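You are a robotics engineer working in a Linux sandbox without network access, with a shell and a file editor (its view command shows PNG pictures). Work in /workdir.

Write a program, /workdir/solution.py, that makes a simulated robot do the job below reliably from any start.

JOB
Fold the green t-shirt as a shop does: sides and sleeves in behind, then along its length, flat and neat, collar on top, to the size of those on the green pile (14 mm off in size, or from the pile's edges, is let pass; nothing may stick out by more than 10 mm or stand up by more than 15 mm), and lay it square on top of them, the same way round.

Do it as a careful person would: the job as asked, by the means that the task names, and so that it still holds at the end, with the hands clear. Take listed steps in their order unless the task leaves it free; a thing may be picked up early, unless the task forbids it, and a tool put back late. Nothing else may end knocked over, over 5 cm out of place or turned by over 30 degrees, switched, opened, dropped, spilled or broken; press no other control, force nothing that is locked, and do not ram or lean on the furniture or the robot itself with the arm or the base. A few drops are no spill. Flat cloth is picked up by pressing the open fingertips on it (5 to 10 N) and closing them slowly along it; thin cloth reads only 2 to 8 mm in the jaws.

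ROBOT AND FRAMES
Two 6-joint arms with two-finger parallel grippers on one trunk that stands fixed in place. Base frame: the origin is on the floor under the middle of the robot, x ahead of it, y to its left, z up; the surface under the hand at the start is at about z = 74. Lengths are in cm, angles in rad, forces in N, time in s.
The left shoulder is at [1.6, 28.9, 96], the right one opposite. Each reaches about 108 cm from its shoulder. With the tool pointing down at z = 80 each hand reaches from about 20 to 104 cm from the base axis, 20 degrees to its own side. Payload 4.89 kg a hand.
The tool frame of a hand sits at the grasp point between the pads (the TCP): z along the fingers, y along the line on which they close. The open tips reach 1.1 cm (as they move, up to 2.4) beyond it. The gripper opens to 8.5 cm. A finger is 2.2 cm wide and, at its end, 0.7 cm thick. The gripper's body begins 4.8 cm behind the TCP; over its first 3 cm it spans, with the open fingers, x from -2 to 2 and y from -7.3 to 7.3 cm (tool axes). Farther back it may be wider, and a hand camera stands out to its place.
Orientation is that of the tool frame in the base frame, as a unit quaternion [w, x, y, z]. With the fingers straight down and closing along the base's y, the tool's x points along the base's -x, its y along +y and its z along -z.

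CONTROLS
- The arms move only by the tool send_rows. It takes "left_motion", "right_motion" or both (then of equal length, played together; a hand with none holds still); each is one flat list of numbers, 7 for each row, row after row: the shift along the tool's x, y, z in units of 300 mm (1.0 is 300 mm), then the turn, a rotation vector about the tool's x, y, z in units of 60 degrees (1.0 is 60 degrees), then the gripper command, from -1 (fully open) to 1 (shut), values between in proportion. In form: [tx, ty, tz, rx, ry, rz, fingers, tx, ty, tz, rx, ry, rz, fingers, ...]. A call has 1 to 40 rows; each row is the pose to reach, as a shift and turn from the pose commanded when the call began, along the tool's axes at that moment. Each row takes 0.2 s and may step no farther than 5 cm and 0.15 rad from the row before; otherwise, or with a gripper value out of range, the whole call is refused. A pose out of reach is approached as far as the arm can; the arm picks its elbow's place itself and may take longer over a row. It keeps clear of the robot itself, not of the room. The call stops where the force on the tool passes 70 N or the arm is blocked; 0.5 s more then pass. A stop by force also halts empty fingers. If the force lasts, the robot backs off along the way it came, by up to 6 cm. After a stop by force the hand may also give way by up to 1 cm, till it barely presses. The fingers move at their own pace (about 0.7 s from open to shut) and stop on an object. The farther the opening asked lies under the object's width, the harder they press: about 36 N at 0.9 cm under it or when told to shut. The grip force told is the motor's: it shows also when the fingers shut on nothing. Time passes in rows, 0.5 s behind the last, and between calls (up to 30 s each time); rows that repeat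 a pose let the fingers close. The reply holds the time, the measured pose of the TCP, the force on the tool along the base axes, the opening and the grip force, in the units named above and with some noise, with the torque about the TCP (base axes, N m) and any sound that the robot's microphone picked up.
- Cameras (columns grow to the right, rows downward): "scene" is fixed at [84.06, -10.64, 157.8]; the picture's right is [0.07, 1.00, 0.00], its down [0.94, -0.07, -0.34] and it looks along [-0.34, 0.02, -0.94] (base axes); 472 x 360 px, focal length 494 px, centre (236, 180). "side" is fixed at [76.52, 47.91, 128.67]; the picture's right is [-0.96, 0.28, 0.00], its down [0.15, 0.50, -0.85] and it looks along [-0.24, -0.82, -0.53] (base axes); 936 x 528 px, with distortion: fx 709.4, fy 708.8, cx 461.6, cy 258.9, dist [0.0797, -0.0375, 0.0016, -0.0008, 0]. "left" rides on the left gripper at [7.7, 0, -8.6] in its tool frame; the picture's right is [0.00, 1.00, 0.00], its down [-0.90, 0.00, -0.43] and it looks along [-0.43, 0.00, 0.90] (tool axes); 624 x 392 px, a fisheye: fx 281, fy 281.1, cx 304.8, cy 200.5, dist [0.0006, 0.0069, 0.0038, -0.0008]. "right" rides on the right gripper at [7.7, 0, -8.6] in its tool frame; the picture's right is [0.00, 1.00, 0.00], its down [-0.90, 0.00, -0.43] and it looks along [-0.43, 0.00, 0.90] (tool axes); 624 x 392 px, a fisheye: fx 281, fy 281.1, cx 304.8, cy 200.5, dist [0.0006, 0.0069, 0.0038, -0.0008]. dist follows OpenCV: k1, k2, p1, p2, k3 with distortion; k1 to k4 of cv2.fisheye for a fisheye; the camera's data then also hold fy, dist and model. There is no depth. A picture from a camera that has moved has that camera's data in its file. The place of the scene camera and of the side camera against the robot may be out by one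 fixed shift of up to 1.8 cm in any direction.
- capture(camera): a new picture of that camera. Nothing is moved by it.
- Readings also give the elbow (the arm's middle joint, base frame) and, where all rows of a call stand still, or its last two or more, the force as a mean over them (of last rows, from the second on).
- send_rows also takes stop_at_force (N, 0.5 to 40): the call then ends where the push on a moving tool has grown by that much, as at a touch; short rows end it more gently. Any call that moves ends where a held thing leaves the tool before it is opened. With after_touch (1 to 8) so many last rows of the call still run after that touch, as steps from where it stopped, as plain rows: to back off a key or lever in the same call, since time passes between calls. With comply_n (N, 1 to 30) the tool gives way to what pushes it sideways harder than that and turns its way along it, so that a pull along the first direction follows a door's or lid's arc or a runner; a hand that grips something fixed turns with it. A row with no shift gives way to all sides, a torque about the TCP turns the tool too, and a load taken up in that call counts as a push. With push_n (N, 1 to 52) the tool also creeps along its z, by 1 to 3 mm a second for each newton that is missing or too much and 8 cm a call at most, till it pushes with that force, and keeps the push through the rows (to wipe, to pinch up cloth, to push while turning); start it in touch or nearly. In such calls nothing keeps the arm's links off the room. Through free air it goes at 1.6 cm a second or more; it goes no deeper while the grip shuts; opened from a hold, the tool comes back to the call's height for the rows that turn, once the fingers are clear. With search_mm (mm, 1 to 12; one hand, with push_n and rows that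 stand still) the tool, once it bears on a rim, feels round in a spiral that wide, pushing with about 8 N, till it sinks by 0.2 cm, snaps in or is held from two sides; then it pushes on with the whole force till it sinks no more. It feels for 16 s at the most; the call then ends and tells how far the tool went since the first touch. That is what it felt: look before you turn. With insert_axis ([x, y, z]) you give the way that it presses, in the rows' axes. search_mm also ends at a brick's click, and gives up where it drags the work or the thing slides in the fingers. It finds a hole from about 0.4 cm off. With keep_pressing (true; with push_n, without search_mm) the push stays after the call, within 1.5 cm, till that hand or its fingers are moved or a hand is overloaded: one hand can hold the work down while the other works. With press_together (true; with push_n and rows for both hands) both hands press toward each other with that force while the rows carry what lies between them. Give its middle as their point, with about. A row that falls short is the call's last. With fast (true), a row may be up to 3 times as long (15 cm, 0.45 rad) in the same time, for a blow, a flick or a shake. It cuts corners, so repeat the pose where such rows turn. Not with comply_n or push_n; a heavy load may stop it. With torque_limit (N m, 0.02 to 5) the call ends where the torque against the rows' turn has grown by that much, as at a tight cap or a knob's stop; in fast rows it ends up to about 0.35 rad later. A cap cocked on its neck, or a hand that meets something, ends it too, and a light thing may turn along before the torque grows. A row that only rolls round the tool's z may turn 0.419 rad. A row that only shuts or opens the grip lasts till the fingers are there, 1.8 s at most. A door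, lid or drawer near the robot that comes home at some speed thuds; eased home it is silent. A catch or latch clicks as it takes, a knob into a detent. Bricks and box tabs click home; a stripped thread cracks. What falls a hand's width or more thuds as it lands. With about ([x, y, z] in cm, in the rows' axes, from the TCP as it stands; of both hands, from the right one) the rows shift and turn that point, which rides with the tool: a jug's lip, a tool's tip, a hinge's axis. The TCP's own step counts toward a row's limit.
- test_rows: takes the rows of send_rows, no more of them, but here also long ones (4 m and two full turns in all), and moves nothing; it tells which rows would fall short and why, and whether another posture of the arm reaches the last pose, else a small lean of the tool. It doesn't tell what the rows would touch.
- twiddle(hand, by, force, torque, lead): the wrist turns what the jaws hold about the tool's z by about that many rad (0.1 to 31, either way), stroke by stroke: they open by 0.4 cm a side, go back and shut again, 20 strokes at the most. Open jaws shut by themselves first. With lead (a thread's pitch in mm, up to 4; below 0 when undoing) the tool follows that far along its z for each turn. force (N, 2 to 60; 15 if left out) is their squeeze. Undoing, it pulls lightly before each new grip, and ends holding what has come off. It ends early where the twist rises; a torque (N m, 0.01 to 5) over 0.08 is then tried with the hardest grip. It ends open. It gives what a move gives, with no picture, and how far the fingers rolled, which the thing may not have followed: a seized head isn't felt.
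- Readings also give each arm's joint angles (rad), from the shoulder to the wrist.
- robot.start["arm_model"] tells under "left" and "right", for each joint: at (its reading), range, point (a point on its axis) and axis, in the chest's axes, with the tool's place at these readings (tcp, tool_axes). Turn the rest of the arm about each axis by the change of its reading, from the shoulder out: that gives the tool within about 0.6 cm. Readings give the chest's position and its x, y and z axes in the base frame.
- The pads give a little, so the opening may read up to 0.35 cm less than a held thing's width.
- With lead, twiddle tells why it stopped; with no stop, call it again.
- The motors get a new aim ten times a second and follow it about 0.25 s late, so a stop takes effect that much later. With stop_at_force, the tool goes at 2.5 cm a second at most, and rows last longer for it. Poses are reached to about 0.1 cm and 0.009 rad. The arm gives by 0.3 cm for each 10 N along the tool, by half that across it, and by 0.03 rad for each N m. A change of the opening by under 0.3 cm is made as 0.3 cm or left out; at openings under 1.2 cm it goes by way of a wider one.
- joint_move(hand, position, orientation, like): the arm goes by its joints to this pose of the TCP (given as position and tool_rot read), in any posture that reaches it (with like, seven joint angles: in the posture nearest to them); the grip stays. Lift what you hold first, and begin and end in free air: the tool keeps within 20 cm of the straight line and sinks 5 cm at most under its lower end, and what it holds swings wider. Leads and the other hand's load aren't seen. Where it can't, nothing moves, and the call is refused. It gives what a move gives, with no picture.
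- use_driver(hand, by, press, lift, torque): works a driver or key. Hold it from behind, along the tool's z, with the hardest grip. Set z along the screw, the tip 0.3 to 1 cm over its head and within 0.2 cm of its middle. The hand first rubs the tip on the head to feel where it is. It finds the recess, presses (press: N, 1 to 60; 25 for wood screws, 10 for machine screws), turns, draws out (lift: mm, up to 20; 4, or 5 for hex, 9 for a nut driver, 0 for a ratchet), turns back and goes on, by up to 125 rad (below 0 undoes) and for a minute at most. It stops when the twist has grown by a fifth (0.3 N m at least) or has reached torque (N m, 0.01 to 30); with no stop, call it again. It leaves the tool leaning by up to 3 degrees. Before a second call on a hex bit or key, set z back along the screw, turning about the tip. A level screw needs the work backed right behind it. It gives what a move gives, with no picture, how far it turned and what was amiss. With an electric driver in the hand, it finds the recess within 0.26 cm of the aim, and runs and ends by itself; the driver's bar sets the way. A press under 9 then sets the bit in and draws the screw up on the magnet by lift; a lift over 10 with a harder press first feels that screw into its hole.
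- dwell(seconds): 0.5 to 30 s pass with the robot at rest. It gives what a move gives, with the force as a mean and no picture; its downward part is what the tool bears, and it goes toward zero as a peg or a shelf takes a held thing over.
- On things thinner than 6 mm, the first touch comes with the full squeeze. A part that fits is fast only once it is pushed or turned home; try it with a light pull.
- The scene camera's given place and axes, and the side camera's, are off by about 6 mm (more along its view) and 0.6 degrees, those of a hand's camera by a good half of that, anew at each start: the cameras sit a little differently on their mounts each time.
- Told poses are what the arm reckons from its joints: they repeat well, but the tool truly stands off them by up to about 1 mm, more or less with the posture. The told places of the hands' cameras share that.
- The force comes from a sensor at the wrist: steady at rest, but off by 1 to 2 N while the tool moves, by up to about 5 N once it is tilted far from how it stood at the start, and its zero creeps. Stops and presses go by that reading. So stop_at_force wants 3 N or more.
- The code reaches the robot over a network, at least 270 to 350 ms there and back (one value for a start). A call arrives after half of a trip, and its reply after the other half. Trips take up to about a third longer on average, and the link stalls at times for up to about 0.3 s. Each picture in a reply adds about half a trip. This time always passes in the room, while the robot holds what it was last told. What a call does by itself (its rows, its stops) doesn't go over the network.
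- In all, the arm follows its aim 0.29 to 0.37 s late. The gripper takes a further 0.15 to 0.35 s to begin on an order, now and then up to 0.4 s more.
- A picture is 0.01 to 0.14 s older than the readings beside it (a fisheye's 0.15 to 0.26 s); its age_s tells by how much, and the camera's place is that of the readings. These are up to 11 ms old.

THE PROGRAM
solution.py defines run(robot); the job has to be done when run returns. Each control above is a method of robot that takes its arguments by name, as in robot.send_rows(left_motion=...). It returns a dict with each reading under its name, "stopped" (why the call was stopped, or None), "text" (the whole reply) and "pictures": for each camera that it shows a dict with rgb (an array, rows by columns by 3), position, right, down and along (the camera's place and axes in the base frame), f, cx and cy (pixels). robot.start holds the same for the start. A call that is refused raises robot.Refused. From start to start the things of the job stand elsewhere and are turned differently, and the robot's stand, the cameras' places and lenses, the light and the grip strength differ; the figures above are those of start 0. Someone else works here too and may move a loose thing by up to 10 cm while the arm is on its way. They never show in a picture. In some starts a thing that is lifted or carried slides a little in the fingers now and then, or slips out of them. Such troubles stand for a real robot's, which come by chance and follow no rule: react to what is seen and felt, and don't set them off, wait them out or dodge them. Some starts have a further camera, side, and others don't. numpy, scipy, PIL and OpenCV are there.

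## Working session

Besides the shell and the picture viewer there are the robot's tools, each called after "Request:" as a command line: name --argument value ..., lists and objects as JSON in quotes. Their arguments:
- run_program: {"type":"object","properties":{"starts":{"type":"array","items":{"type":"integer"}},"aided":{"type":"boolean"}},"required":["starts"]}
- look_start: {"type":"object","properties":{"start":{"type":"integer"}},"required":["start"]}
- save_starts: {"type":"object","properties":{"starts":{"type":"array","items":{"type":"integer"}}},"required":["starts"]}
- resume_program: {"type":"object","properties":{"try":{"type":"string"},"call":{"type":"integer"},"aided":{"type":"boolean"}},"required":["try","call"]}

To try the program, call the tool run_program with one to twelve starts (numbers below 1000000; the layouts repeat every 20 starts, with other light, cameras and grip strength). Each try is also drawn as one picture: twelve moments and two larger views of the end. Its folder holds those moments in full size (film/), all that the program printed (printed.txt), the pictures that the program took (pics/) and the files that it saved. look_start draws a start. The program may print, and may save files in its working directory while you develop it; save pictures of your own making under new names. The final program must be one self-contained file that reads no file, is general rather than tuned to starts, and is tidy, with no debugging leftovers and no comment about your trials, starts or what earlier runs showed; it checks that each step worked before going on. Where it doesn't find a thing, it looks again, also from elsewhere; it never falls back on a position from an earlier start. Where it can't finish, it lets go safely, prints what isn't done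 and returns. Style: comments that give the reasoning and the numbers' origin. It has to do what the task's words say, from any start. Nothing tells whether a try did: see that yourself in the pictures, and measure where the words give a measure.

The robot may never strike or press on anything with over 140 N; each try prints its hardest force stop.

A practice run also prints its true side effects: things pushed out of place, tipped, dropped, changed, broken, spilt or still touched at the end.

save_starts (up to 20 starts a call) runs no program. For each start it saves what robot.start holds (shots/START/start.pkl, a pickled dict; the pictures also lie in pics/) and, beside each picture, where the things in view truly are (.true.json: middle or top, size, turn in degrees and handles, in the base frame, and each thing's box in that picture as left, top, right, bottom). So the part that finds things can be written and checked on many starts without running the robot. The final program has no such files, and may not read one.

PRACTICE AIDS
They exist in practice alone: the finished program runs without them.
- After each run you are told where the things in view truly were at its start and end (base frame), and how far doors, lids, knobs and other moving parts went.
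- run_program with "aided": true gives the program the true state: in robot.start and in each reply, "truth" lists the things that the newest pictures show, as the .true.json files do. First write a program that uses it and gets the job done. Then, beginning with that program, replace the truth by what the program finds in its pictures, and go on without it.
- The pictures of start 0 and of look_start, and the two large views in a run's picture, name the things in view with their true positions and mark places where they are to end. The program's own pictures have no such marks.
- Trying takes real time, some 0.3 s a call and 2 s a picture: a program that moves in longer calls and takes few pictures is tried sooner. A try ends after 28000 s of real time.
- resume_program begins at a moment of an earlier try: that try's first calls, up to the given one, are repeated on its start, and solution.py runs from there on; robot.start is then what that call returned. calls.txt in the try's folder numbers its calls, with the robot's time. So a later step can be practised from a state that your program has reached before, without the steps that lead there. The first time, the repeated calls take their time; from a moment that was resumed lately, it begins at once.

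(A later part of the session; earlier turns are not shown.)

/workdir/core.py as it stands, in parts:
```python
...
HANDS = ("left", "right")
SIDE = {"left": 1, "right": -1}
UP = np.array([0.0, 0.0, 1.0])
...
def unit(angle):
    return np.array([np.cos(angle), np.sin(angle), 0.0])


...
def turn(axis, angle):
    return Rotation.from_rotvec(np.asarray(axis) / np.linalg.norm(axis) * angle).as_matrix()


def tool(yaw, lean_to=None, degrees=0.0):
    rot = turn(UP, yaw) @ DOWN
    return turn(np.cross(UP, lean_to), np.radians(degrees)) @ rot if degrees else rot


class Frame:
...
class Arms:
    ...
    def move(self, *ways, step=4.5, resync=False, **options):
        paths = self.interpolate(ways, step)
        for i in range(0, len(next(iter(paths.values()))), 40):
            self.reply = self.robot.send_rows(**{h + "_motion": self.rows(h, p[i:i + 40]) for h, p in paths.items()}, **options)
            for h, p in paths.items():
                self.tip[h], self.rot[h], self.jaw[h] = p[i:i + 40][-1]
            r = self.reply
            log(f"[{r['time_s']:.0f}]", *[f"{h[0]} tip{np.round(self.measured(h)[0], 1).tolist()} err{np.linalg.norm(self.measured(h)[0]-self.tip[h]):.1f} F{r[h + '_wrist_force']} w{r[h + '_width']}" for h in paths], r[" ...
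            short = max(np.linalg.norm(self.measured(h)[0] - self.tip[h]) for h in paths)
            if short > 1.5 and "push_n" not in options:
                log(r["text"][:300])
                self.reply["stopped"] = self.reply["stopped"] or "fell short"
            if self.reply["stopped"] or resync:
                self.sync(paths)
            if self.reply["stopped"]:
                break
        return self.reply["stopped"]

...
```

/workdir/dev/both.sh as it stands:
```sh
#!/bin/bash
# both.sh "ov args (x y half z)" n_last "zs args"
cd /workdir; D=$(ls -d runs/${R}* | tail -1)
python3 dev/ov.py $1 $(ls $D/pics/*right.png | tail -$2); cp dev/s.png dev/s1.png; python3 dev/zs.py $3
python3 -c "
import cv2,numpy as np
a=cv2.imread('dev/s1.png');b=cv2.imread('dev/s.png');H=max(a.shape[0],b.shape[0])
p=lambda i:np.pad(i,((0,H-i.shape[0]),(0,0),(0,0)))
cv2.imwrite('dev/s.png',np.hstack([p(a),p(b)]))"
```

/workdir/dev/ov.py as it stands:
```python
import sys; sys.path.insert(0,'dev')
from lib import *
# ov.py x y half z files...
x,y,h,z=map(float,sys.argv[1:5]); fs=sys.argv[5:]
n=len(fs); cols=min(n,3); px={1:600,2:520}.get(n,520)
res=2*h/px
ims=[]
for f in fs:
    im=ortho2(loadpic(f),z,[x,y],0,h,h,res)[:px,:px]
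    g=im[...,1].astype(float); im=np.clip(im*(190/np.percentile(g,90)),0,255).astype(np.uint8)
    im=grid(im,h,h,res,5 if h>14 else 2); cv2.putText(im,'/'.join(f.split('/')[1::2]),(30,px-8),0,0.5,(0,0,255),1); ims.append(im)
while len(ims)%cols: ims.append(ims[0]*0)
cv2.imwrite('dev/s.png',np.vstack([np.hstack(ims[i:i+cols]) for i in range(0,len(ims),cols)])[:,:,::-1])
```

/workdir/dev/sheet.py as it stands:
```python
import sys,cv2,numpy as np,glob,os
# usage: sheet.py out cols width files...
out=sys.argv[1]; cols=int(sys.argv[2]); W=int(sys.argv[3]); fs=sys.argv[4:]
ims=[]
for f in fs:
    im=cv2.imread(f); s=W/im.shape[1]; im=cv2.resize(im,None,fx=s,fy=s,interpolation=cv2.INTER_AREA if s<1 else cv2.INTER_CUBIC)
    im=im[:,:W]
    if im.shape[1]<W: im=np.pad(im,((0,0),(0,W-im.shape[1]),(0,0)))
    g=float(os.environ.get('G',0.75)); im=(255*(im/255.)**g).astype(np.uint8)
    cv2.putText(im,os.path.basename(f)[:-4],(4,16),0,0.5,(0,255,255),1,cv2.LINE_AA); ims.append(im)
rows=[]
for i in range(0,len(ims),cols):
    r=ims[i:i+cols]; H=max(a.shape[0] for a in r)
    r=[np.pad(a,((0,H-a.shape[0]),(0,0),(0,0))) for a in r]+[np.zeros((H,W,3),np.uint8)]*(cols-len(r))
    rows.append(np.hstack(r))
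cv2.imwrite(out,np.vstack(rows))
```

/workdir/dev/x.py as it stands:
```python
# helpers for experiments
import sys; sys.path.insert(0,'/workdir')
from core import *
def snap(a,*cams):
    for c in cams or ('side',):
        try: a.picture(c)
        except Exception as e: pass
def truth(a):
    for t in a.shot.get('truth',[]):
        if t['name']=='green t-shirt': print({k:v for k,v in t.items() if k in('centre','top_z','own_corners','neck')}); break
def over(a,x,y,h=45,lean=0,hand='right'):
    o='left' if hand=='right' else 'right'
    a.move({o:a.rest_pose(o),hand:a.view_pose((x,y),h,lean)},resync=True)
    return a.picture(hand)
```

Request:
run_program --starts '[10]' --aided true

```text
start 10: the program ran to its end; ended at 36 s after 19 calls; force stops 0; side effects: none; picture: runs/022_start10/film.png
truly, at the start (base frame, cm): green t-shirt middle [58.3, -1.8, 74.2], its own corners (two of the hem, then the upper outer ends) [[39.4, 10.8, 74.2], [40.7, -16.1, 74.4], [68.0, -22.3, 74.3], [66.0, 19.5, 74.3]], the middle of its top edge [74.3, -1.0, 74.2], 100% lying open; duster middle [61.2, 38.0, 75.8], its own corners [[58.7, 49.2, 74.5], [60.5, 39.5, 74.1], [70.2, 29.5, 74.8], [55.1, 40.9, 74.3]], 25% lying open; folded green t-shirt middle [67.9, -34.1, 77.0], turned -85.0 degrees; folded green t-shirt middle [67.7, -33.6, 75.0], turned -88.0 degrees
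truly, at the end (base frame, cm): green t-shirt middle [52.3, 2.8, 74.4], its own corners (two of the hem, then the upper outer ends) [[69.3, 16.0, 74.1], [68.7, -10.1, 75.1], [44.7, -17.4, 75.1], [44.2, 22.9, 75.2]], the middle of its top edge [37.3, 2.6, 74.2], 96% lying open; duster middle [61.2, 38.0, 75.8], its own corners [[58.7, 49.2, 74.5], [60.5, 39.5, 74.1], [70.2, 29.5, 74.8], [55.1, 40.9, 74.3]], 25% lying open
[3] l tip[48.0, 32.0, 102.1] err0.1 F[0.0, -0.1, 0.0] w8.52 r tip[57.8, -2.1, 108.1] err0.1 F[-1.0, 0.3, 0.7] w8.52 
Frame(40.35,-2.49,3.1deg) [0.11, 0.25, 0.39]
[7] l tip[68.4, 14.8, 74.8] err0.1 F[0.0, 0.0, 0.1] w3.81 r tip[69.9, -16.5, 74.7] err0.1 F[-0.9, -0.2, -0.2] w3.75 
[10] l tip[68.4, 14.8, 74.1] err0.7 F[-0.5, 0.9, 7.1] w3.81 r tip[69.9, -16.5, 74.0] err0.7 F[-0.6, -0.6, 6.2] w3.81 
[12] l tip[67.0, 13.8, 74.2] err0.2 F[2.0, 0.1, 5.6] w0.39 r tip[68.5, -15.7, 74.2] err0.2 F[1.5, -1.2, 6.7] w0.36 
[18] l tip[75.0, 17.7, 102.2] err0.1 F[-0.4, 0.8, -0.2] w0.36 r tip[74.9, -11.8, 102.3] err0.1 F[-1.2, 0.1, 0.5] w0.36 
[22] l tip[60.0, 17.7, 93.3] err0.1 F[0.1, 0.3, -0.1] w0.36 r tip[59.9, -11.7, 93.3] err0.1 F[-0.7, 0.5, -0.3] w0.33 
[25] l tip[48.8, 17.7, 86.2] err0.1 F[1.0, 0.5, -0.4] w0.36 r tip[48.7, -11.7, 86.2] err0.1 F[0.4, 0.1, 1.7] w0.33 
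[28] l tip[43.5, 17.7, 76.3] err0.8 F[0.3, -0.2, -0.4] w0.33 r tip[43.3, -11.8, 75.6] err0.1 F[-0.1, 0.6, 1.1] w0.33 
[31] l tip[43.0, 18.0, 77.3] err11.1 F[0.1, 0.2, -0.5] w2.25 r tip[41.8, -12.5, 77.4] err10.8 F[0.4, 1.0, 0.9] w2.25 
time_s: 30.9
left_position: [41.65, 18.9, 79.05]
left_tool_rot: [0.334, 0.795, 0.482, 0.158]
left_wrist_force: [0.1, 0.2, -0.5]
left_wrist_torque: [-0.1, 0.02, -0.09]
left_width: 2.25
left_finger_force: 0.0
left_joint angles: [0.026, 0.771, 0.0, 2.772, 4.22, 1.199, -1.894]
left_elbow: [35.62, 40.51,
[35] l tip[47.9, 32.0, 102.1] err0.1 F[0.6, -0.4, -0.5] w8.52 r tip[53.7, 3.0, 108.2] err0.1 F[0.1, 0.3, -0.6] w8.52 
Frame(71.37,3.28,-179.0deg) [0.52, 1.29, 1.88]
{'centre': [52.3, 2.8, 74.4], 'top_z': 76.7, 'own_corners': [[69.3, 16.0, 74.1], [68.7, -10.1, 75.1], [44.7, -17.4, 75.1], [44.2, 22.9, 75.2]], 'neck': [37.3, 2.6, 74.2]}
```

```bash
cd /workdir; dev/both.sh "54 3 25 74.3" 1 "3 300 24 0[0-9][1-9]_s|0[1-9]0_s 75,3,90 75,3,90 62,3,85 55,3,80 55,3,76"
```

```text
(no output)
```

View /workdir/dev/s.png

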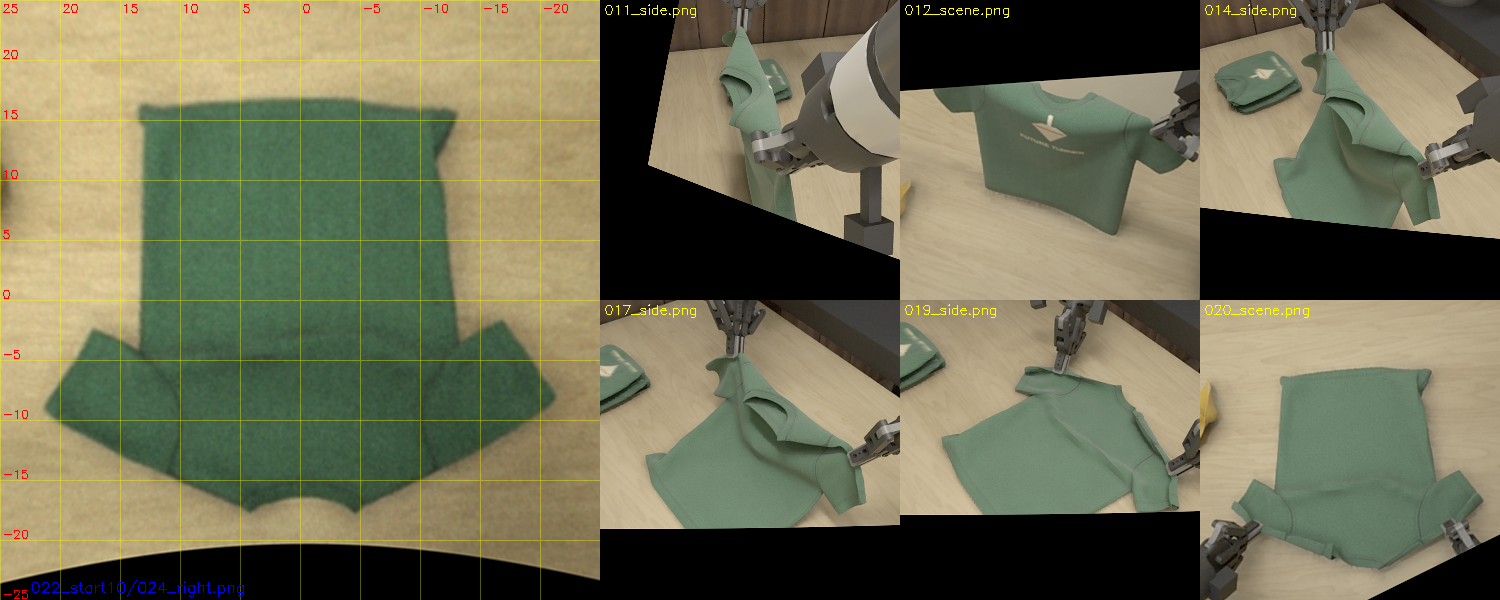

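```bash
cd /workdir
sed -i 's/log(r\["text"\]\[:300\])/log(r["text"][-260:])/' core.py; head -9 runs/022_start10/calls.txt | tr '\n' ';'
cat > solution.py <<'E'
import sys; sys.path.insert(0,'/workdir/dev')
from x import *
import core
def run(robot):
    a=Arms(robot); a.jaw={h:0 for h in HANDS}; core.VERBOSE=False
    for h in HANDS: a.tip[h]=a.tip[h]-0.35*UP
    F=Frame(40.35,-2.49,np.radians(3.1))
    TE=16.0; sl=np.radians(29.5); S=31.9-(TE-11.7)*0.566-2.6*np.cos(sl); T=TE-2.6*np.sin(sl)
    def R(h,yaw,al=0,ga=0):
        o=unit(yaw+SIDE[h]*sl)
        return turn(unit(yaw-np.pi/2),np.radians(al))@tool(yaw+SIDE[h]*(sl-np.pi/2),o,ga)
    G=Frame(62,0,0)
    w=lambda s,z,al,ga,dt=0,**k:{**{h:(G(s,SIDE[h]*(T+dt),z),R(h,0,al,ga),0) for h in HANDS},**k}
    v=lambda s,z,al,ga:{h:(F(s,SIDE[h]*T,z),R(h,F.yaw,al,ga),0) for h in HANDS}
    a.move(v(S-1,3,30,25),v(S-3,9,60,50),v(S-6,22,90,75),w(0,S+3,90,80),step=3)
    for al,ga,dt in [(90,80,0),(90,80,0.6),(90,80,1.1),(135,95,1.0),(135,95,0),(170,130,0),(170,130,-1),(130,130,-1)]:
        a.move(w(0,S+3,al,ga,dt),w(0,S+3,al,ga,dt,rows=2)); snap(a,'side'); print(al,ga,dt,a.reply['left_wrist_force'],a.reply['right_wrist_force'],a.reply['stopped']); truth(a)
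E
```

```text
1 2.7 s send_rows;2 3.0 s capture;3 7.2 s send_rows;4 9.5 s send_rows;5 12.4 s send_rows;6 12.7 s capture;7 18.2 s send_rows;8 18.6 s capture;9 19.1 s capture;
```

```bash
cd /workdir && ls runs | tail -30
```

```text
002_start2
003_start10
004_start10
005_start10
006_start10
007_start10
008_start10
009_start10
010_start10
011_start10
012_start10
013_start10
014_start10
015_start10
016_start10
018_start0
018_start16
018_start23
018_start7
019_start10
020_start10
021_start10
022_start10
```

```bash
cd /workdir && cat core.py && cat solution.py && cat dev/x.py
```

```text
import cv2
import numpy as np
from scipy import ndimage
from scipy.optimize import least_squares
from scipy.spatial import cKDTree
from scipy.spatial.transform import Rotation

HANDS = ("left", "right")
SIDE = {"left": 1, "right": -1}
UP = np.array([0.0, 0.0, 1.0])
DOWN = np.diag([-1.0, 1.0, -1.0])
TIP = 2.38
OPEN = 8.5
TABLE = 74.05
CAMERA = np.array([7.7, 0.0, -8.6])

HALF = [(0, 13.5), (20.6, 13.5), (19.2, 17.3), (26.3, 21.6), (31.9, 11.7), (34.4, 5.9), (35.7, 4.65), (34.7, 2.6)]
OUTLINE = np.array(HALF + [(34.35, 0)] + [(s, -t) for s, t in HALF[::-1]], float)
VERBOSE = True


def log(*a):
    if VERBOSE:
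        print(*[np.round(x, 2).tolist() if isinstance(x, (float, np.ndarray)) else x for x in a], flush=True)


def unit(angle):
    return np.array([np.cos(angle), np.sin(angle), 0.0])


def wrap(angle):
    return (angle + np.pi) % (2 * np.pi) - np.pi


def turn(axis, angle):
    return Rotation.from_rotvec(np.asarray(axis) / np.linalg.norm(axis) * angle).as_matrix()


def tool(yaw, lean_to=None, degrees=0.0):
    rot = turn(UP, yaw) @ DOWN
    return turn(np.cross(UP, lean_to), np.radians(degrees)) @ rot if degrees else rot


class Frame:
    def __init__(self, x, y, yaw):
        self.origin, self.yaw = np.array([x, y, TABLE]), yaw
        self.along, self.across = unit(yaw), unit(yaw + np.pi / 2)

    def __call__(self, s, t, z=0.0):
        return self.origin + s * self.along + t * self.across + z * UP

    def local(self, points):
        return (np.asarray(points)[..., :2] - self.origin[:2]) @ np.array([self.along[:2], self.across[:2]]).T

    def world(self, st):
        return self.origin[:2] + np.asarray(st) @ np.array([self.along[:2], self.across[:2]])

    def __repr__(self):
        return f"Frame({self.origin[0]:.2f},{self.origin[1]:.2f},{np.degrees(self.yaw):.1f}deg)"


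class Arms:
    def __init__(self, robot):
        self.robot, self.reply = robot, robot.start
        self.tip, self.rot = {}, {}
        self.jaw = {h: robot.start[h + "_width"] if robot.start[h + "_finger_force"] < 2 else 0.0 for h in HANDS}
        self.sync(HANDS)

    def measured(self, hand):
        w, x, y, z = self.reply[hand + "_tool_rot"]
        rot = Rotation.from_quat([x, y, z, w]).as_matrix()
        return np.array(self.reply[hand + "_position"]) + TIP * rot[:, 2], rot

    def sync(self, hands):
        for h in hands:
            self.tip[h], self.rot[h] = self.measured(h)

    def rows(self, hand, path):
        rot0 = self.rot[hand]
        tcp0 = self.tip[hand] - TIP * rot0[:, 2]
        rows = []
        for tip, rot, jaw in path:
            rows += list(rot0.T @ (tip - TIP * rot[:, 2] - tcp0) / 30)
            rows += list(Rotation.from_matrix(rot0.T @ rot).as_rotvec() / (np.pi / 3))
            rows.append(np.clip(1 - 2 * jaw / OPEN, -1, 1))
        return [float(v) for v in rows]

    def interpolate(self, ways, step):
        now = {h: (self.tip[h], self.rot[h], self.jaw[h]) for h in HANDS if h in ways[0]}
        paths = {h: [] for h in now}
        for way in ways:
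            spin = {h: Rotation.from_matrix(now[h][1].T @ way[h][1]).as_rotvec() for h in now}
            n = way.get("rows", 1)
            for h in now:
                angle = np.linalg.norm(spin[h])
                n = max(n, np.linalg.norm(way[h][0] - now[h][0]) / way.get("step", step), angle / 0.14)
            n = int(np.ceil(n - 1e-6))
            for h, (tip, rot, jaw) in now.items():
                for f in np.arange(1, n + 1) / n:
                    paths[h].append((tip + f * (way[h][0] - tip), rot @ Rotation.from_rotvec(f * spin[h]).as_matrix(),
                                     jaw + f * (way[h][2] - jaw)))
                now[h] = paths[h][-1]
        return paths

    def move(self, *ways, step=4.5, resync=False, **options):
        paths = self.interpolate(ways, step)
        for i in range(0, len(next(iter(paths.values()))), 40):
            self.reply = self.robot.send_rows(**{h + "_motion": self.rows(h, p[i:i + 40]) for h, p in paths.items()}, **options)
            for h, p in paths.items():
                self.tip[h], self.rot[h], self.jaw[h] = p[i:i + 40][-1]
            r = self.reply
            log(f"[{r['time_s']:.0f}]", *[f"{h[0]} tip{np.round(self.measured(h)[0], 1).tolist()} err{np.linalg.norm(self.measured(h)[0]-self.tip[h]):.1f} F{r[h + '_wrist_force']} w{r[h + '_width']}" for h in paths], r["stopped"] or "")
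            short = max(np.linalg.norm(self.measured(h)[0] - self.tip[h]) for h in paths)
            if short > 1.5 and "push_n" not in options:
                log(r["text"][-260:])
                self.reply["stopped"] = self.reply["stopped"] or "fell short"
            if self.reply["stopped"] or resync:
                self.sync(paths)
            if self.reply["stopped"]:
                break
        return self.reply["stopped"]

    def picture(self, camera):
        self.shot = self.robot.capture(camera=camera)
        pic = dict(self.shot["pictures"][camera])
        if camera in HANDS:
            pic["jaw"] = self.reply[camera + "_width"]
        return pic

    def view_pose(self, target, height, lean=0.0, yaw=0.0):
        rot = tool(yaw, unit(yaw), lean)
        eye = np.array([target[0], target[1], TABLE + height]) - unit(yaw) * height * np.tan(np.radians(10 - lean))
        return eye - rot @ CAMERA + TIP * rot[:, 2], rot, OPEN

    def rest_pose(self, hand):
        return np.array([48.0, 32.0 * SIDE[hand], TABLE + 28]), DOWN, OPEN


def project(pic, points):
    ray = points - np.asarray(pic["position"])
    x, y, z = (ray @ np.asarray(pic[k]) for k in ("right", "down", "along"))
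    r = np.hypot(x, y) + 1e-9
    angle = np.arctan2(r, z)
    bent = angle * np.polyval(list(pic["dist"])[::-1] + [1], angle ** 2)
    u, v = pic["cx"] + pic["f"] * bent * x / r, pic["cy"] + pic["fy"] * bent * y / r
    rows, cols = pic["rgb"].shape[:2]
    seen = (angle < 1.02) & (u > 1) & (u < cols - 2) & (v > 1) & (v < rows - 2)
    tx, tz = -0.90 * y - 0.43 * z, -0.43 * y + 0.90 * z
    jaw = pic.get("jaw", OPEN)
    for face in (1.6, 0.0, -1.6):
        k = (face - CAMERA[0]) / np.minimum(tx, -1e-6)
        back = (1.1 if jaw > 8 else TIP) + 0.5 - (CAMERA[2] + k * tz)
        out = np.abs(k * x) - jaw / 2
        seen &= ~((back > 0) & ((out > -0.6) | (back > 4.5)) & (out < 1.8 + 0.7 * back))
    return u.astype(np.float32), v.astype(np.float32), seen


class TopView:
    def __init__(self, pics, frame, half, z=0.3, cell=0.1):
        self.frame, self.cell, self.half = frame, cell, np.array(half, float)
        s, t = (np.arange(h, -h - cell / 2, -cell) for h in half)
        self.st = np.stack(np.meshgrid(s, t, indexing="ij"), -1)
        points = np.concatenate([frame.world(self.st), np.full(self.st.shape[:2] + (1,), TABLE + z)], -1)
        self.rgb = np.zeros(points.shape, np.float32)
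        best = np.full(points.shape[:2], np.inf)
        for pic in pics:
            u, v, seen = project(pic, points)
            far = np.linalg.norm(points - np.asarray(pic["position"]), axis=-1)
            use = seen & (far < best)
            self.rgb[use] = cv2.remap(cv2.GaussianBlur(pic["rgb"].astype(np.float32), (0, 0), 0.7), u, v, cv2.INTER_LINEAR)[use]
            best[use] = far[use]
        self.seen = np.isfinite(best)
        logs = np.log(self.rgb + 4)
        self.tint = logs[..., 1] - logs[..., 0]
        bright = self.seen & (self.rgb[..., 0] > np.median(self.rgb[..., 0][self.seen]))
        self.wood = np.median(self.tint[bright])
        self.green = self.seen & (self.tint > self.wood + 0.18) & (self.rgb[..., 1] > 0.12 * np.median(self.rgb[..., 1][bright]))
        self.green = ndimage.binary_opening(self.green, iterations=max(1, int(0.2 / cell)))

    def patches(self, least=60.0):
        labels, count = ndimage.label(ndimage.binary_fill_holes(self.green))
        masks = [labels == i + 1 for i in range(count)]
        return sorted((m for m in masks if m.sum() * self.cell ** 2 > least), key=lambda m: -m.sum())

    def points(self, mask):
        return self.frame.world(self.st[mask])

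    def border(self, mask):
        outside = self.seen & ~mask
        rim = (mask & ndimage.binary_dilation(outside)) | (outside & ndimage.binary_dilation(mask))
        return self.points(rim & ndimage.binary_erosion(self.seen, iterations=4))


def dense(polygon, gap=0.1):
    ends = zip(polygon, np.roll(polygon, -1, 0))
    return np.vstack([np.linspace(p, q, int(np.linalg.norm(q - p) / gap) + 1, endpoint=False) for p, q in ends])


def fit_outline(border, polygon, middle, yaws):
    tree = cKDTree(dense(polygon))
    centre = np.array([cv2.moments(polygon.astype(np.float32))[k] for k in ("m10", "m01")])
    centre /= cv2.moments(polygon.astype(np.float32))["m00"]
    border = border[::max(1, len(border) // 500)]
    gaps = lambda p: tree.query(Frame(*p).local(border))[0]
    guesses = [[*(middle - Frame(0, 0, yaw).world(centre)), yaw] for yaw in yaws]
    guesses.sort(key=lambda p: np.minimum(gaps(p), 3).mean())
    best = min((least_squares(gaps, p, loss="cauchy", f_scale=0.4, x_scale=[1, 1, 0.05], diff_step=None, max_nfev=40) for p in guesses[:3]), key=lambda r: r.cost)
    return Frame(*best.x[:2], wrap(best.x[2])), gaps(best.x)


def find_shirt(view):
    mask = view.patches()[0]
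    return (*fit_outline(view.border(mask), OUTLINE, view.points(mask).mean(0), np.radians(np.arange(0, 360, 10))), mask)


def pinch(arms, spec, width=3.8, force=7, hold_still=1.0, top=0.5):
    "spec: hand -> (inner finger's place, outward direction, orientation)"
    at = lambda z: {h: (p + out * width / 2 + z * UP, rot, width) for h, (p, out, rot) in spec.items()}
    arms.move(at(top + 5), at(top + 0.2))
    arms.move({**at(top + 0.2), "rows": 7}, push_n=force, resync=True)
    shut = {h: (arms.tip[h] - out * (width / 2 - 0.15) * hold_still, arms.rot[h], 0.0) for h, (p, out, rot) in spec.items()}
    arms.move({**shut, "rows": 8}, {**shut, "rows": 2}, push_n=force, resync=True)
    for h in spec:
        arms.tip[h] = arms.tip[h] - 0.35 * UP
import sys; sys.path.insert(0,'/workdir/dev')
from x import *
import core
def run(robot):
    a=Arms(robot); a.jaw={h:0 for h in HANDS}; core.VERBOSE=False
    for h in HANDS: a.tip[h]=a.tip[h]-0.35*UP
    F=Frame(40.35,-2.49,np.radians(3.1))
    TE=16.0; sl=np.radians(29.5); S=31.9-(TE-11.7)*0.566-2.6*np.cos(sl); T=TE-2.6*np.sin(sl)
    def R(h,yaw,al=0,ga=0):
        o=unit(yaw+SIDE[h]*sl)
        return turn(unit(yaw-np.pi/2),np.radians(al))@tool(yaw+SIDE[h]*(sl-np.pi/2),o,ga)
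    G=Frame(62,0,0)
    w=lambda s,z,al,ga,dt=0,**k:{**{h:(G(s,SIDE[h]*(T+dt),z),R(h,0,al,ga),0) for h in HANDS},**k}
    v=lambda s,z,al,ga:{h:(F(s,SIDE[h]*T,z),R(h,F.yaw,al,ga),0) for h in HANDS}
    a.move(v(S-1,3,30,25),v(S-3,9,60,50),v(S-6,22,90,75),w(0,S+3,90,80),step=3)
    for al,ga,dt in [(90,80,0),(90,80,0.6),(90,80,1.1),(135,95,1.0),(135,95,0),(170,130,0),(170,130,-1),(130,130,-1)]:
        a.move(w(0,S+3,al,ga,dt),w(0,S+3,al,ga,dt,rows=2)); snap(a,'side'); print(al,ga,dt,a.reply['left_wrist_force'],a.reply['right_wrist_force'],a.reply['stopped']); truth(a)
# helpers for experiments
import sys; sys.path.insert(0,'/workdir')
from core import *
def snap(a,*cams):
    for c in cams or ('side',):
        try: a.picture(c)
        except Exception as e: pass
def truth(a):
    for t in a.shot.get('truth',[]):
        if t['name']=='green t-shirt': print({k:v for k,v in t.items() if k in('centre','top_z','own_corners','neck')}); break
def over(a,x,y,h=45,lean=0,hand='right'):
    o='left' if hand=='right' else 'right'
    a.move({o:a.rest_pose(o),hand:a.view_pose((x,y),h,lean)},resync=True)
    return a.picture(hand)
```

```bash
cd /workdir && cat runs/022_start10/calls.txt | head -20 && cat runs/022_start10/solution.py && cat dev/zs.py dev/both.sh dev/last.sh
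```

```text
1 2.7 s send_rows
2 3.0 s capture
3 7.2 s send_rows
4 9.5 s send_rows
5 12.4 s send_rows
6 12.7 s capture
7 18.2 s send_rows
8 18.6 s capture
9 19.1 s capture
10 22.1 s send_rows
11 22.6 s capture
12 25.1 s send_rows
13 25.4 s capture
14 27.9 s send_rows
15 28.3 s capture
16 28.7 s capture
17 30.9 s send_rows
18 35.0 s send_rows
19 35.4 s capture
import sys; sys.path.insert(0,'/workdir/dev')
from x import *
def run(robot):
    a=Arms(robot)
    F,g,m=find_shirt(TopView([over(a,58,-2)],Frame(58,-2,0),(30,35),cell=0.15)); log(F,np.percentile(g,[50,90,99]))
    TE=16.0; sl=np.radians(29.5); S=31.9-(TE-11.7)*0.566-2.6*np.cos(sl); T=TE-2.6*np.sin(sl)
    def R(h,yaw,al=0,ga=0):
        o=unit(yaw+SIDE[h]*sl)
        return turn(unit(yaw-np.pi/2),np.radians(al))@tool(yaw+SIDE[h]*(sl-np.pi/2),o,ga)
    pinch(a,{h:(F(S,SIDE[h]*T),unit(F.yaw+SIDE[h]*sl),R(h,F.yaw)) for h in HANDS})
    snap(a,'left')
    G=Frame(71,3,0)
    w=lambda s,z,al,ga,jaw=0,**k:{**{h:(G(s,SIDE[h]*T,z),R(h,0,al,ga),jaw) for h in HANDS},**k}
    v=lambda s,z,al,ga:{h:(F(s,SIDE[h]*T,z),R(h,F.yaw,al,ga),0) for h in HANDS}
    a.move(v(S-1,3,30,25),v(S-3,9,60,50),v(S-6,22,90,75),w(0,S+2,90,80),w(4,S+1,90,80),w(4,S+1,90,80,rows=3),step=2.5)
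    snap(a,'side','scene')
    a.move(w(0,S-1.5,90,80),w(-11,S-8,100,85),step=2); snap(a,'side')
    a.move(w(-(S-5),12,125,95),step=2); snap(a,'side')
    a.move(w(-(S-0.7),5,160,120),w(-(S+0.4),1.5,175,132),step=2); snap(a,'side','scene')
    off=lambda d,z,jaw,**k:{**{h:(G(-(S+0.4),SIDE[h]*T,z)+d*unit(np.pi-SIDE[h]*sl),R(h,0,175,132),jaw) for h in HANDS},**k}
    a.move(off(0,1.9,2.2,rows=2),off(0,1.9,2.2,rows=2),off(3.3,4.8,2.2),off(3.3,14,2.2),step=2.5)
    F,g,m=find_shirt(TopView([over(a,54,3)],Frame(54,3,0),(30,35),cell=0.15)); log(F,np.percentile(g,[50,90,99])); truth(a)
import sys,glob; sys.path.insert(0,'dev')
from lib import *
# zs.py cols size half regex x,y,z [x,y,z ...] : upright virtual views of the last run's pictures that match (points are used in turn, the last one repeats)
import re,os
cols=int(sys.argv[1]); S=int(sys.argv[2]); half=float(sys.argv[3])
R=sorted(glob.glob('runs/'+os.environ.get('R','')+'*'))[-1]
fs=[f for f in sorted(glob.glob(R+'/pics/*.png')) if re.search(sys.argv[4],os.path.basename(f))]
pts=sys.argv[5:]; ims=[]
for i,f in enumerate(fs):
    P=np.array(list(map(float,pts[min(i,len(pts)-1)].split(','))))
    c=loadpic(f); d=P-np.array(c['position']); d/=np.linalg.norm(d)
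    up=UP if abs(d[2])<0.93 else u2(0)
    r_=np.cross(d,up); r_/=np.linalg.norm(r_); dn=np.cross(d,r_)
    g=np.linspace(-half,half,S); V,U=np.meshgrid(g,g,indexing='ij')
    uv=project(c,P+U[...,None]*r_+V[...,None]*dn).astype(np.float32)
    im=cv2.remap(c['rgb'],uv[...,0],uv[...,1],cv2.INTER_CUBIC)
    im=(255*(im/255)**0.6).astype(np.uint8); cv2.putText(im,f.split('/')[-1],(4,14),0,0.45,(255,255,0)); ims.append(im)
while len(ims)%cols: ims.append(ims[0]*0)
cv2.imwrite('dev/s.png',np.vstack([np.hstack(ims[i:i+cols]) for i in range(0,len(ims),cols)])[:,:,::-1])
#!/bin/bash
# both.sh "ov args (x y half z)" n_last "zs args"
cd /workdir; D=$(ls -d runs/${R}* | tail -1)
python3 dev/ov.py $1 $(ls $D/pics/*right.png | tail -$2); cp dev/s.png dev/s1.png; python3 dev/zs.py $3
python3 -c "
import cv2,numpy as np
a=cv2.imread('dev/s1.png');b=cv2.imread('dev/s.png');H=max(a.shape[0],b.shape[0])
p=lambda i:np.pad(i,((0,H-i.shape[0]),(0,0),(0,0)))
cv2.imwrite('dev/s.png',np.hstack([p(a),p(b)]))"
#!/bin/bash
# contact sheet of last run's pictures (skips the first ones)
cd /workdir; R=$(ls -d runs/* | tail -1); F=$(ls $R/pics/*.png | grep -v '/000_' | grep -E "${1:-.}"); echo $R $(for f in $F; do basename $f; done)
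python3 dev/sheet.py dev/s.png ${2:-3} ${3:-520} $F
```

Request:
resume_program --try "runs/022_start10" --call 5 --aided true

```text
start 10: the program ran to its end; ended at 35 s after 17 calls; force stops 0; side effects: fair tee is still touched; picture: runs/023_start10/film.png
truly, at the start (base frame, cm): green t-shirt middle [58.3, -1.8, 74.2], its own corners (two of the hem, then the upper outer ends) [[39.4, 10.8, 74.2], [40.7, -16.1, 74.4], [68.0, -22.3, 74.3], [66.0, 19.5, 74.3]], the middle of its top edge [74.3, -1.0, 74.2], 100% lying open; duster middle [61.2, 38.0, 75.8], its own corners [[58.7, 49.2, 74.5], [60.5, 39.5, 74.1], [70.2, 29.5, 74.8], [55.1, 40.9, 74.3]], 25% lying open; folded green t-shirt middle [67.9, -34.1, 77.0], turned -85.0 degrees; folded green t-shirt middle [67.7, -33.6, 75.0], turned -88.0 degrees
truly, at the end (base frame, cm): green t-shirt middle [61.6, -0.1, 92.9], its own corners (two of the hem, then the upper outer ends) [[62.3, 13.2, 75.8], [62.5, -13.0, 75.7], [65.9, -16.8, 101.9], [65.4, 16.9, 102.3]], the middle of its top edge [63.5, -0.5, 98.6], 18% lying open; folded green t-shirt middle [67.9, -34.1, 77.0], turned -85.0 degrees; folded green t-shirt middle [67.7, -33.6, 75.0], turned -88.0 degrees; duster middle [61.2, 38.0, 75.8], its own corners [[58.7, 49.2, 74.5], [60.5, 39.5, 74.1], [70.2, 29.5, 74.8], [55.1, 40.9, 74.3]], 25% lying open
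90 80 0 [-0.2, 0.4, -0.1] [-0.9, 0.4, -0.1] None
{'centre': [61.8, -0.3, 93.6], 'top_z': 106.1, 'own_corners': [[60.4, 12.7, 76.0], [60.0, -13.3, 76.3], [64.4, -18.9, 101.7], [64.0, 18.8, 102.1]], 'neck': [65.6, -0.4, 101.7]}
90 80 0.6 [0.3, 0.1, -0.5] [-0.9, 1.1, 0.3] None
{'centre': [61.9, -0.3, 94.0], 'top_z': 107.3, 'own_corners': [[60.0, 12.5, 76.2], [59.9, -13.0, 76.3], [64.4, -19.5, 101.7], [63.8, 19.6, 102.3]], 'neck': [66.0, -0.4, 104.2]}
90 80 1.1 [0.0, -1.2, 0.0] [-0.9, 1.6, 0.2] None
{'centre': [61.9, -0.2, 94.3], 'top_z': 109.2, 'own_corners': [[59.6, 12.3, 76.5], [59.6, -12.7, 76.5], [64.4, -19.9, 101.6], [63.7, 20.2, 102.1]], 'neck': [65.1, -0.4, 107.3]}
135 95 1.0 [-0.3, -0.1, -0.4] [-0.2, 1.3, 0.7] None
{'centre': [62.2, -0.3, 94.2], 'top_z': 110.2, 'own_corners': [[61.4, 12.6, 76.3], [61.2, -13.1, 76.3], [65.4, -19.3, 102.2], [65.0, 19.4, 102.6]], 'neck': [62.2, -0.4, 108.7]}
135 95 0 [-0.2, 0.7, -1.3] [-0.8, 0.4, 0.9] None
{'centre': [62.0, -0.3, 93.4], 'top_z': 105.8, 'own_corners': [[62.1, 12.8, 75.8], [62.4, -13.3, 75.9], [65.5, -18.3, 102.3], [65.2, 18.5, 102.9]], 'neck': [64.2, -0.4, 101.2]}
170 130 0 [-0.1, 0.3, -0.6] [0.5, 0.3, 0.8] None
{'centre': [62.5, -0.3, 93.6], 'top_z': 105.4, 'own_corners': [[62.7, 12.8, 76.0], [62.6, -13.3, 76.2], [66.0, -18.1, 103.1], [65.6, 18.2, 103.6]], 'neck': [64.4, -0.4, 101.3]}
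170 130 -1 [-0.3, 0.4, -0.7] [0.0, 0.6, 0.6] None
{'centre': [62.2, -0.2, 92.9], 'top_z': 105.3, 'own_corners': [[63.2, 12.9, 75.8], [63.0, -13.2, 76.0], [66.0, -17.0, 103.2], [65.7, 17.0, 103.7]], 'neck': [63.7, -0.4, 98.7]}
130 130 -1 [0.2, 0.9, 0.5] [-0.8, 0.2, -0.1] None
{'centre': [61.6, -0.1, 92.9], 'top_z': 105.7, 'own_corners': [[62.4, 13.2, 75.8], [62.5, -13.0, 75.7], [65.9, -16.6, 101.8], [65.4, 16.9, 102.3]], 'neck': [63.5, -0.5, 98.6]}
```

```bash
cd /workdir && ls runs/023_start10/pics; python3 dev/zs.py 4 400 24 '_side' 62,0,92
```

```text
011_side.json
011_side.png
013_side.json
013_side.png
015_side.json
015_side.png
018_side.json
018_side.png
020_side.json
020_side.png
022_side.json
022_side.png
025_side.json
025_side.png
027_side.json
027_side.png
```

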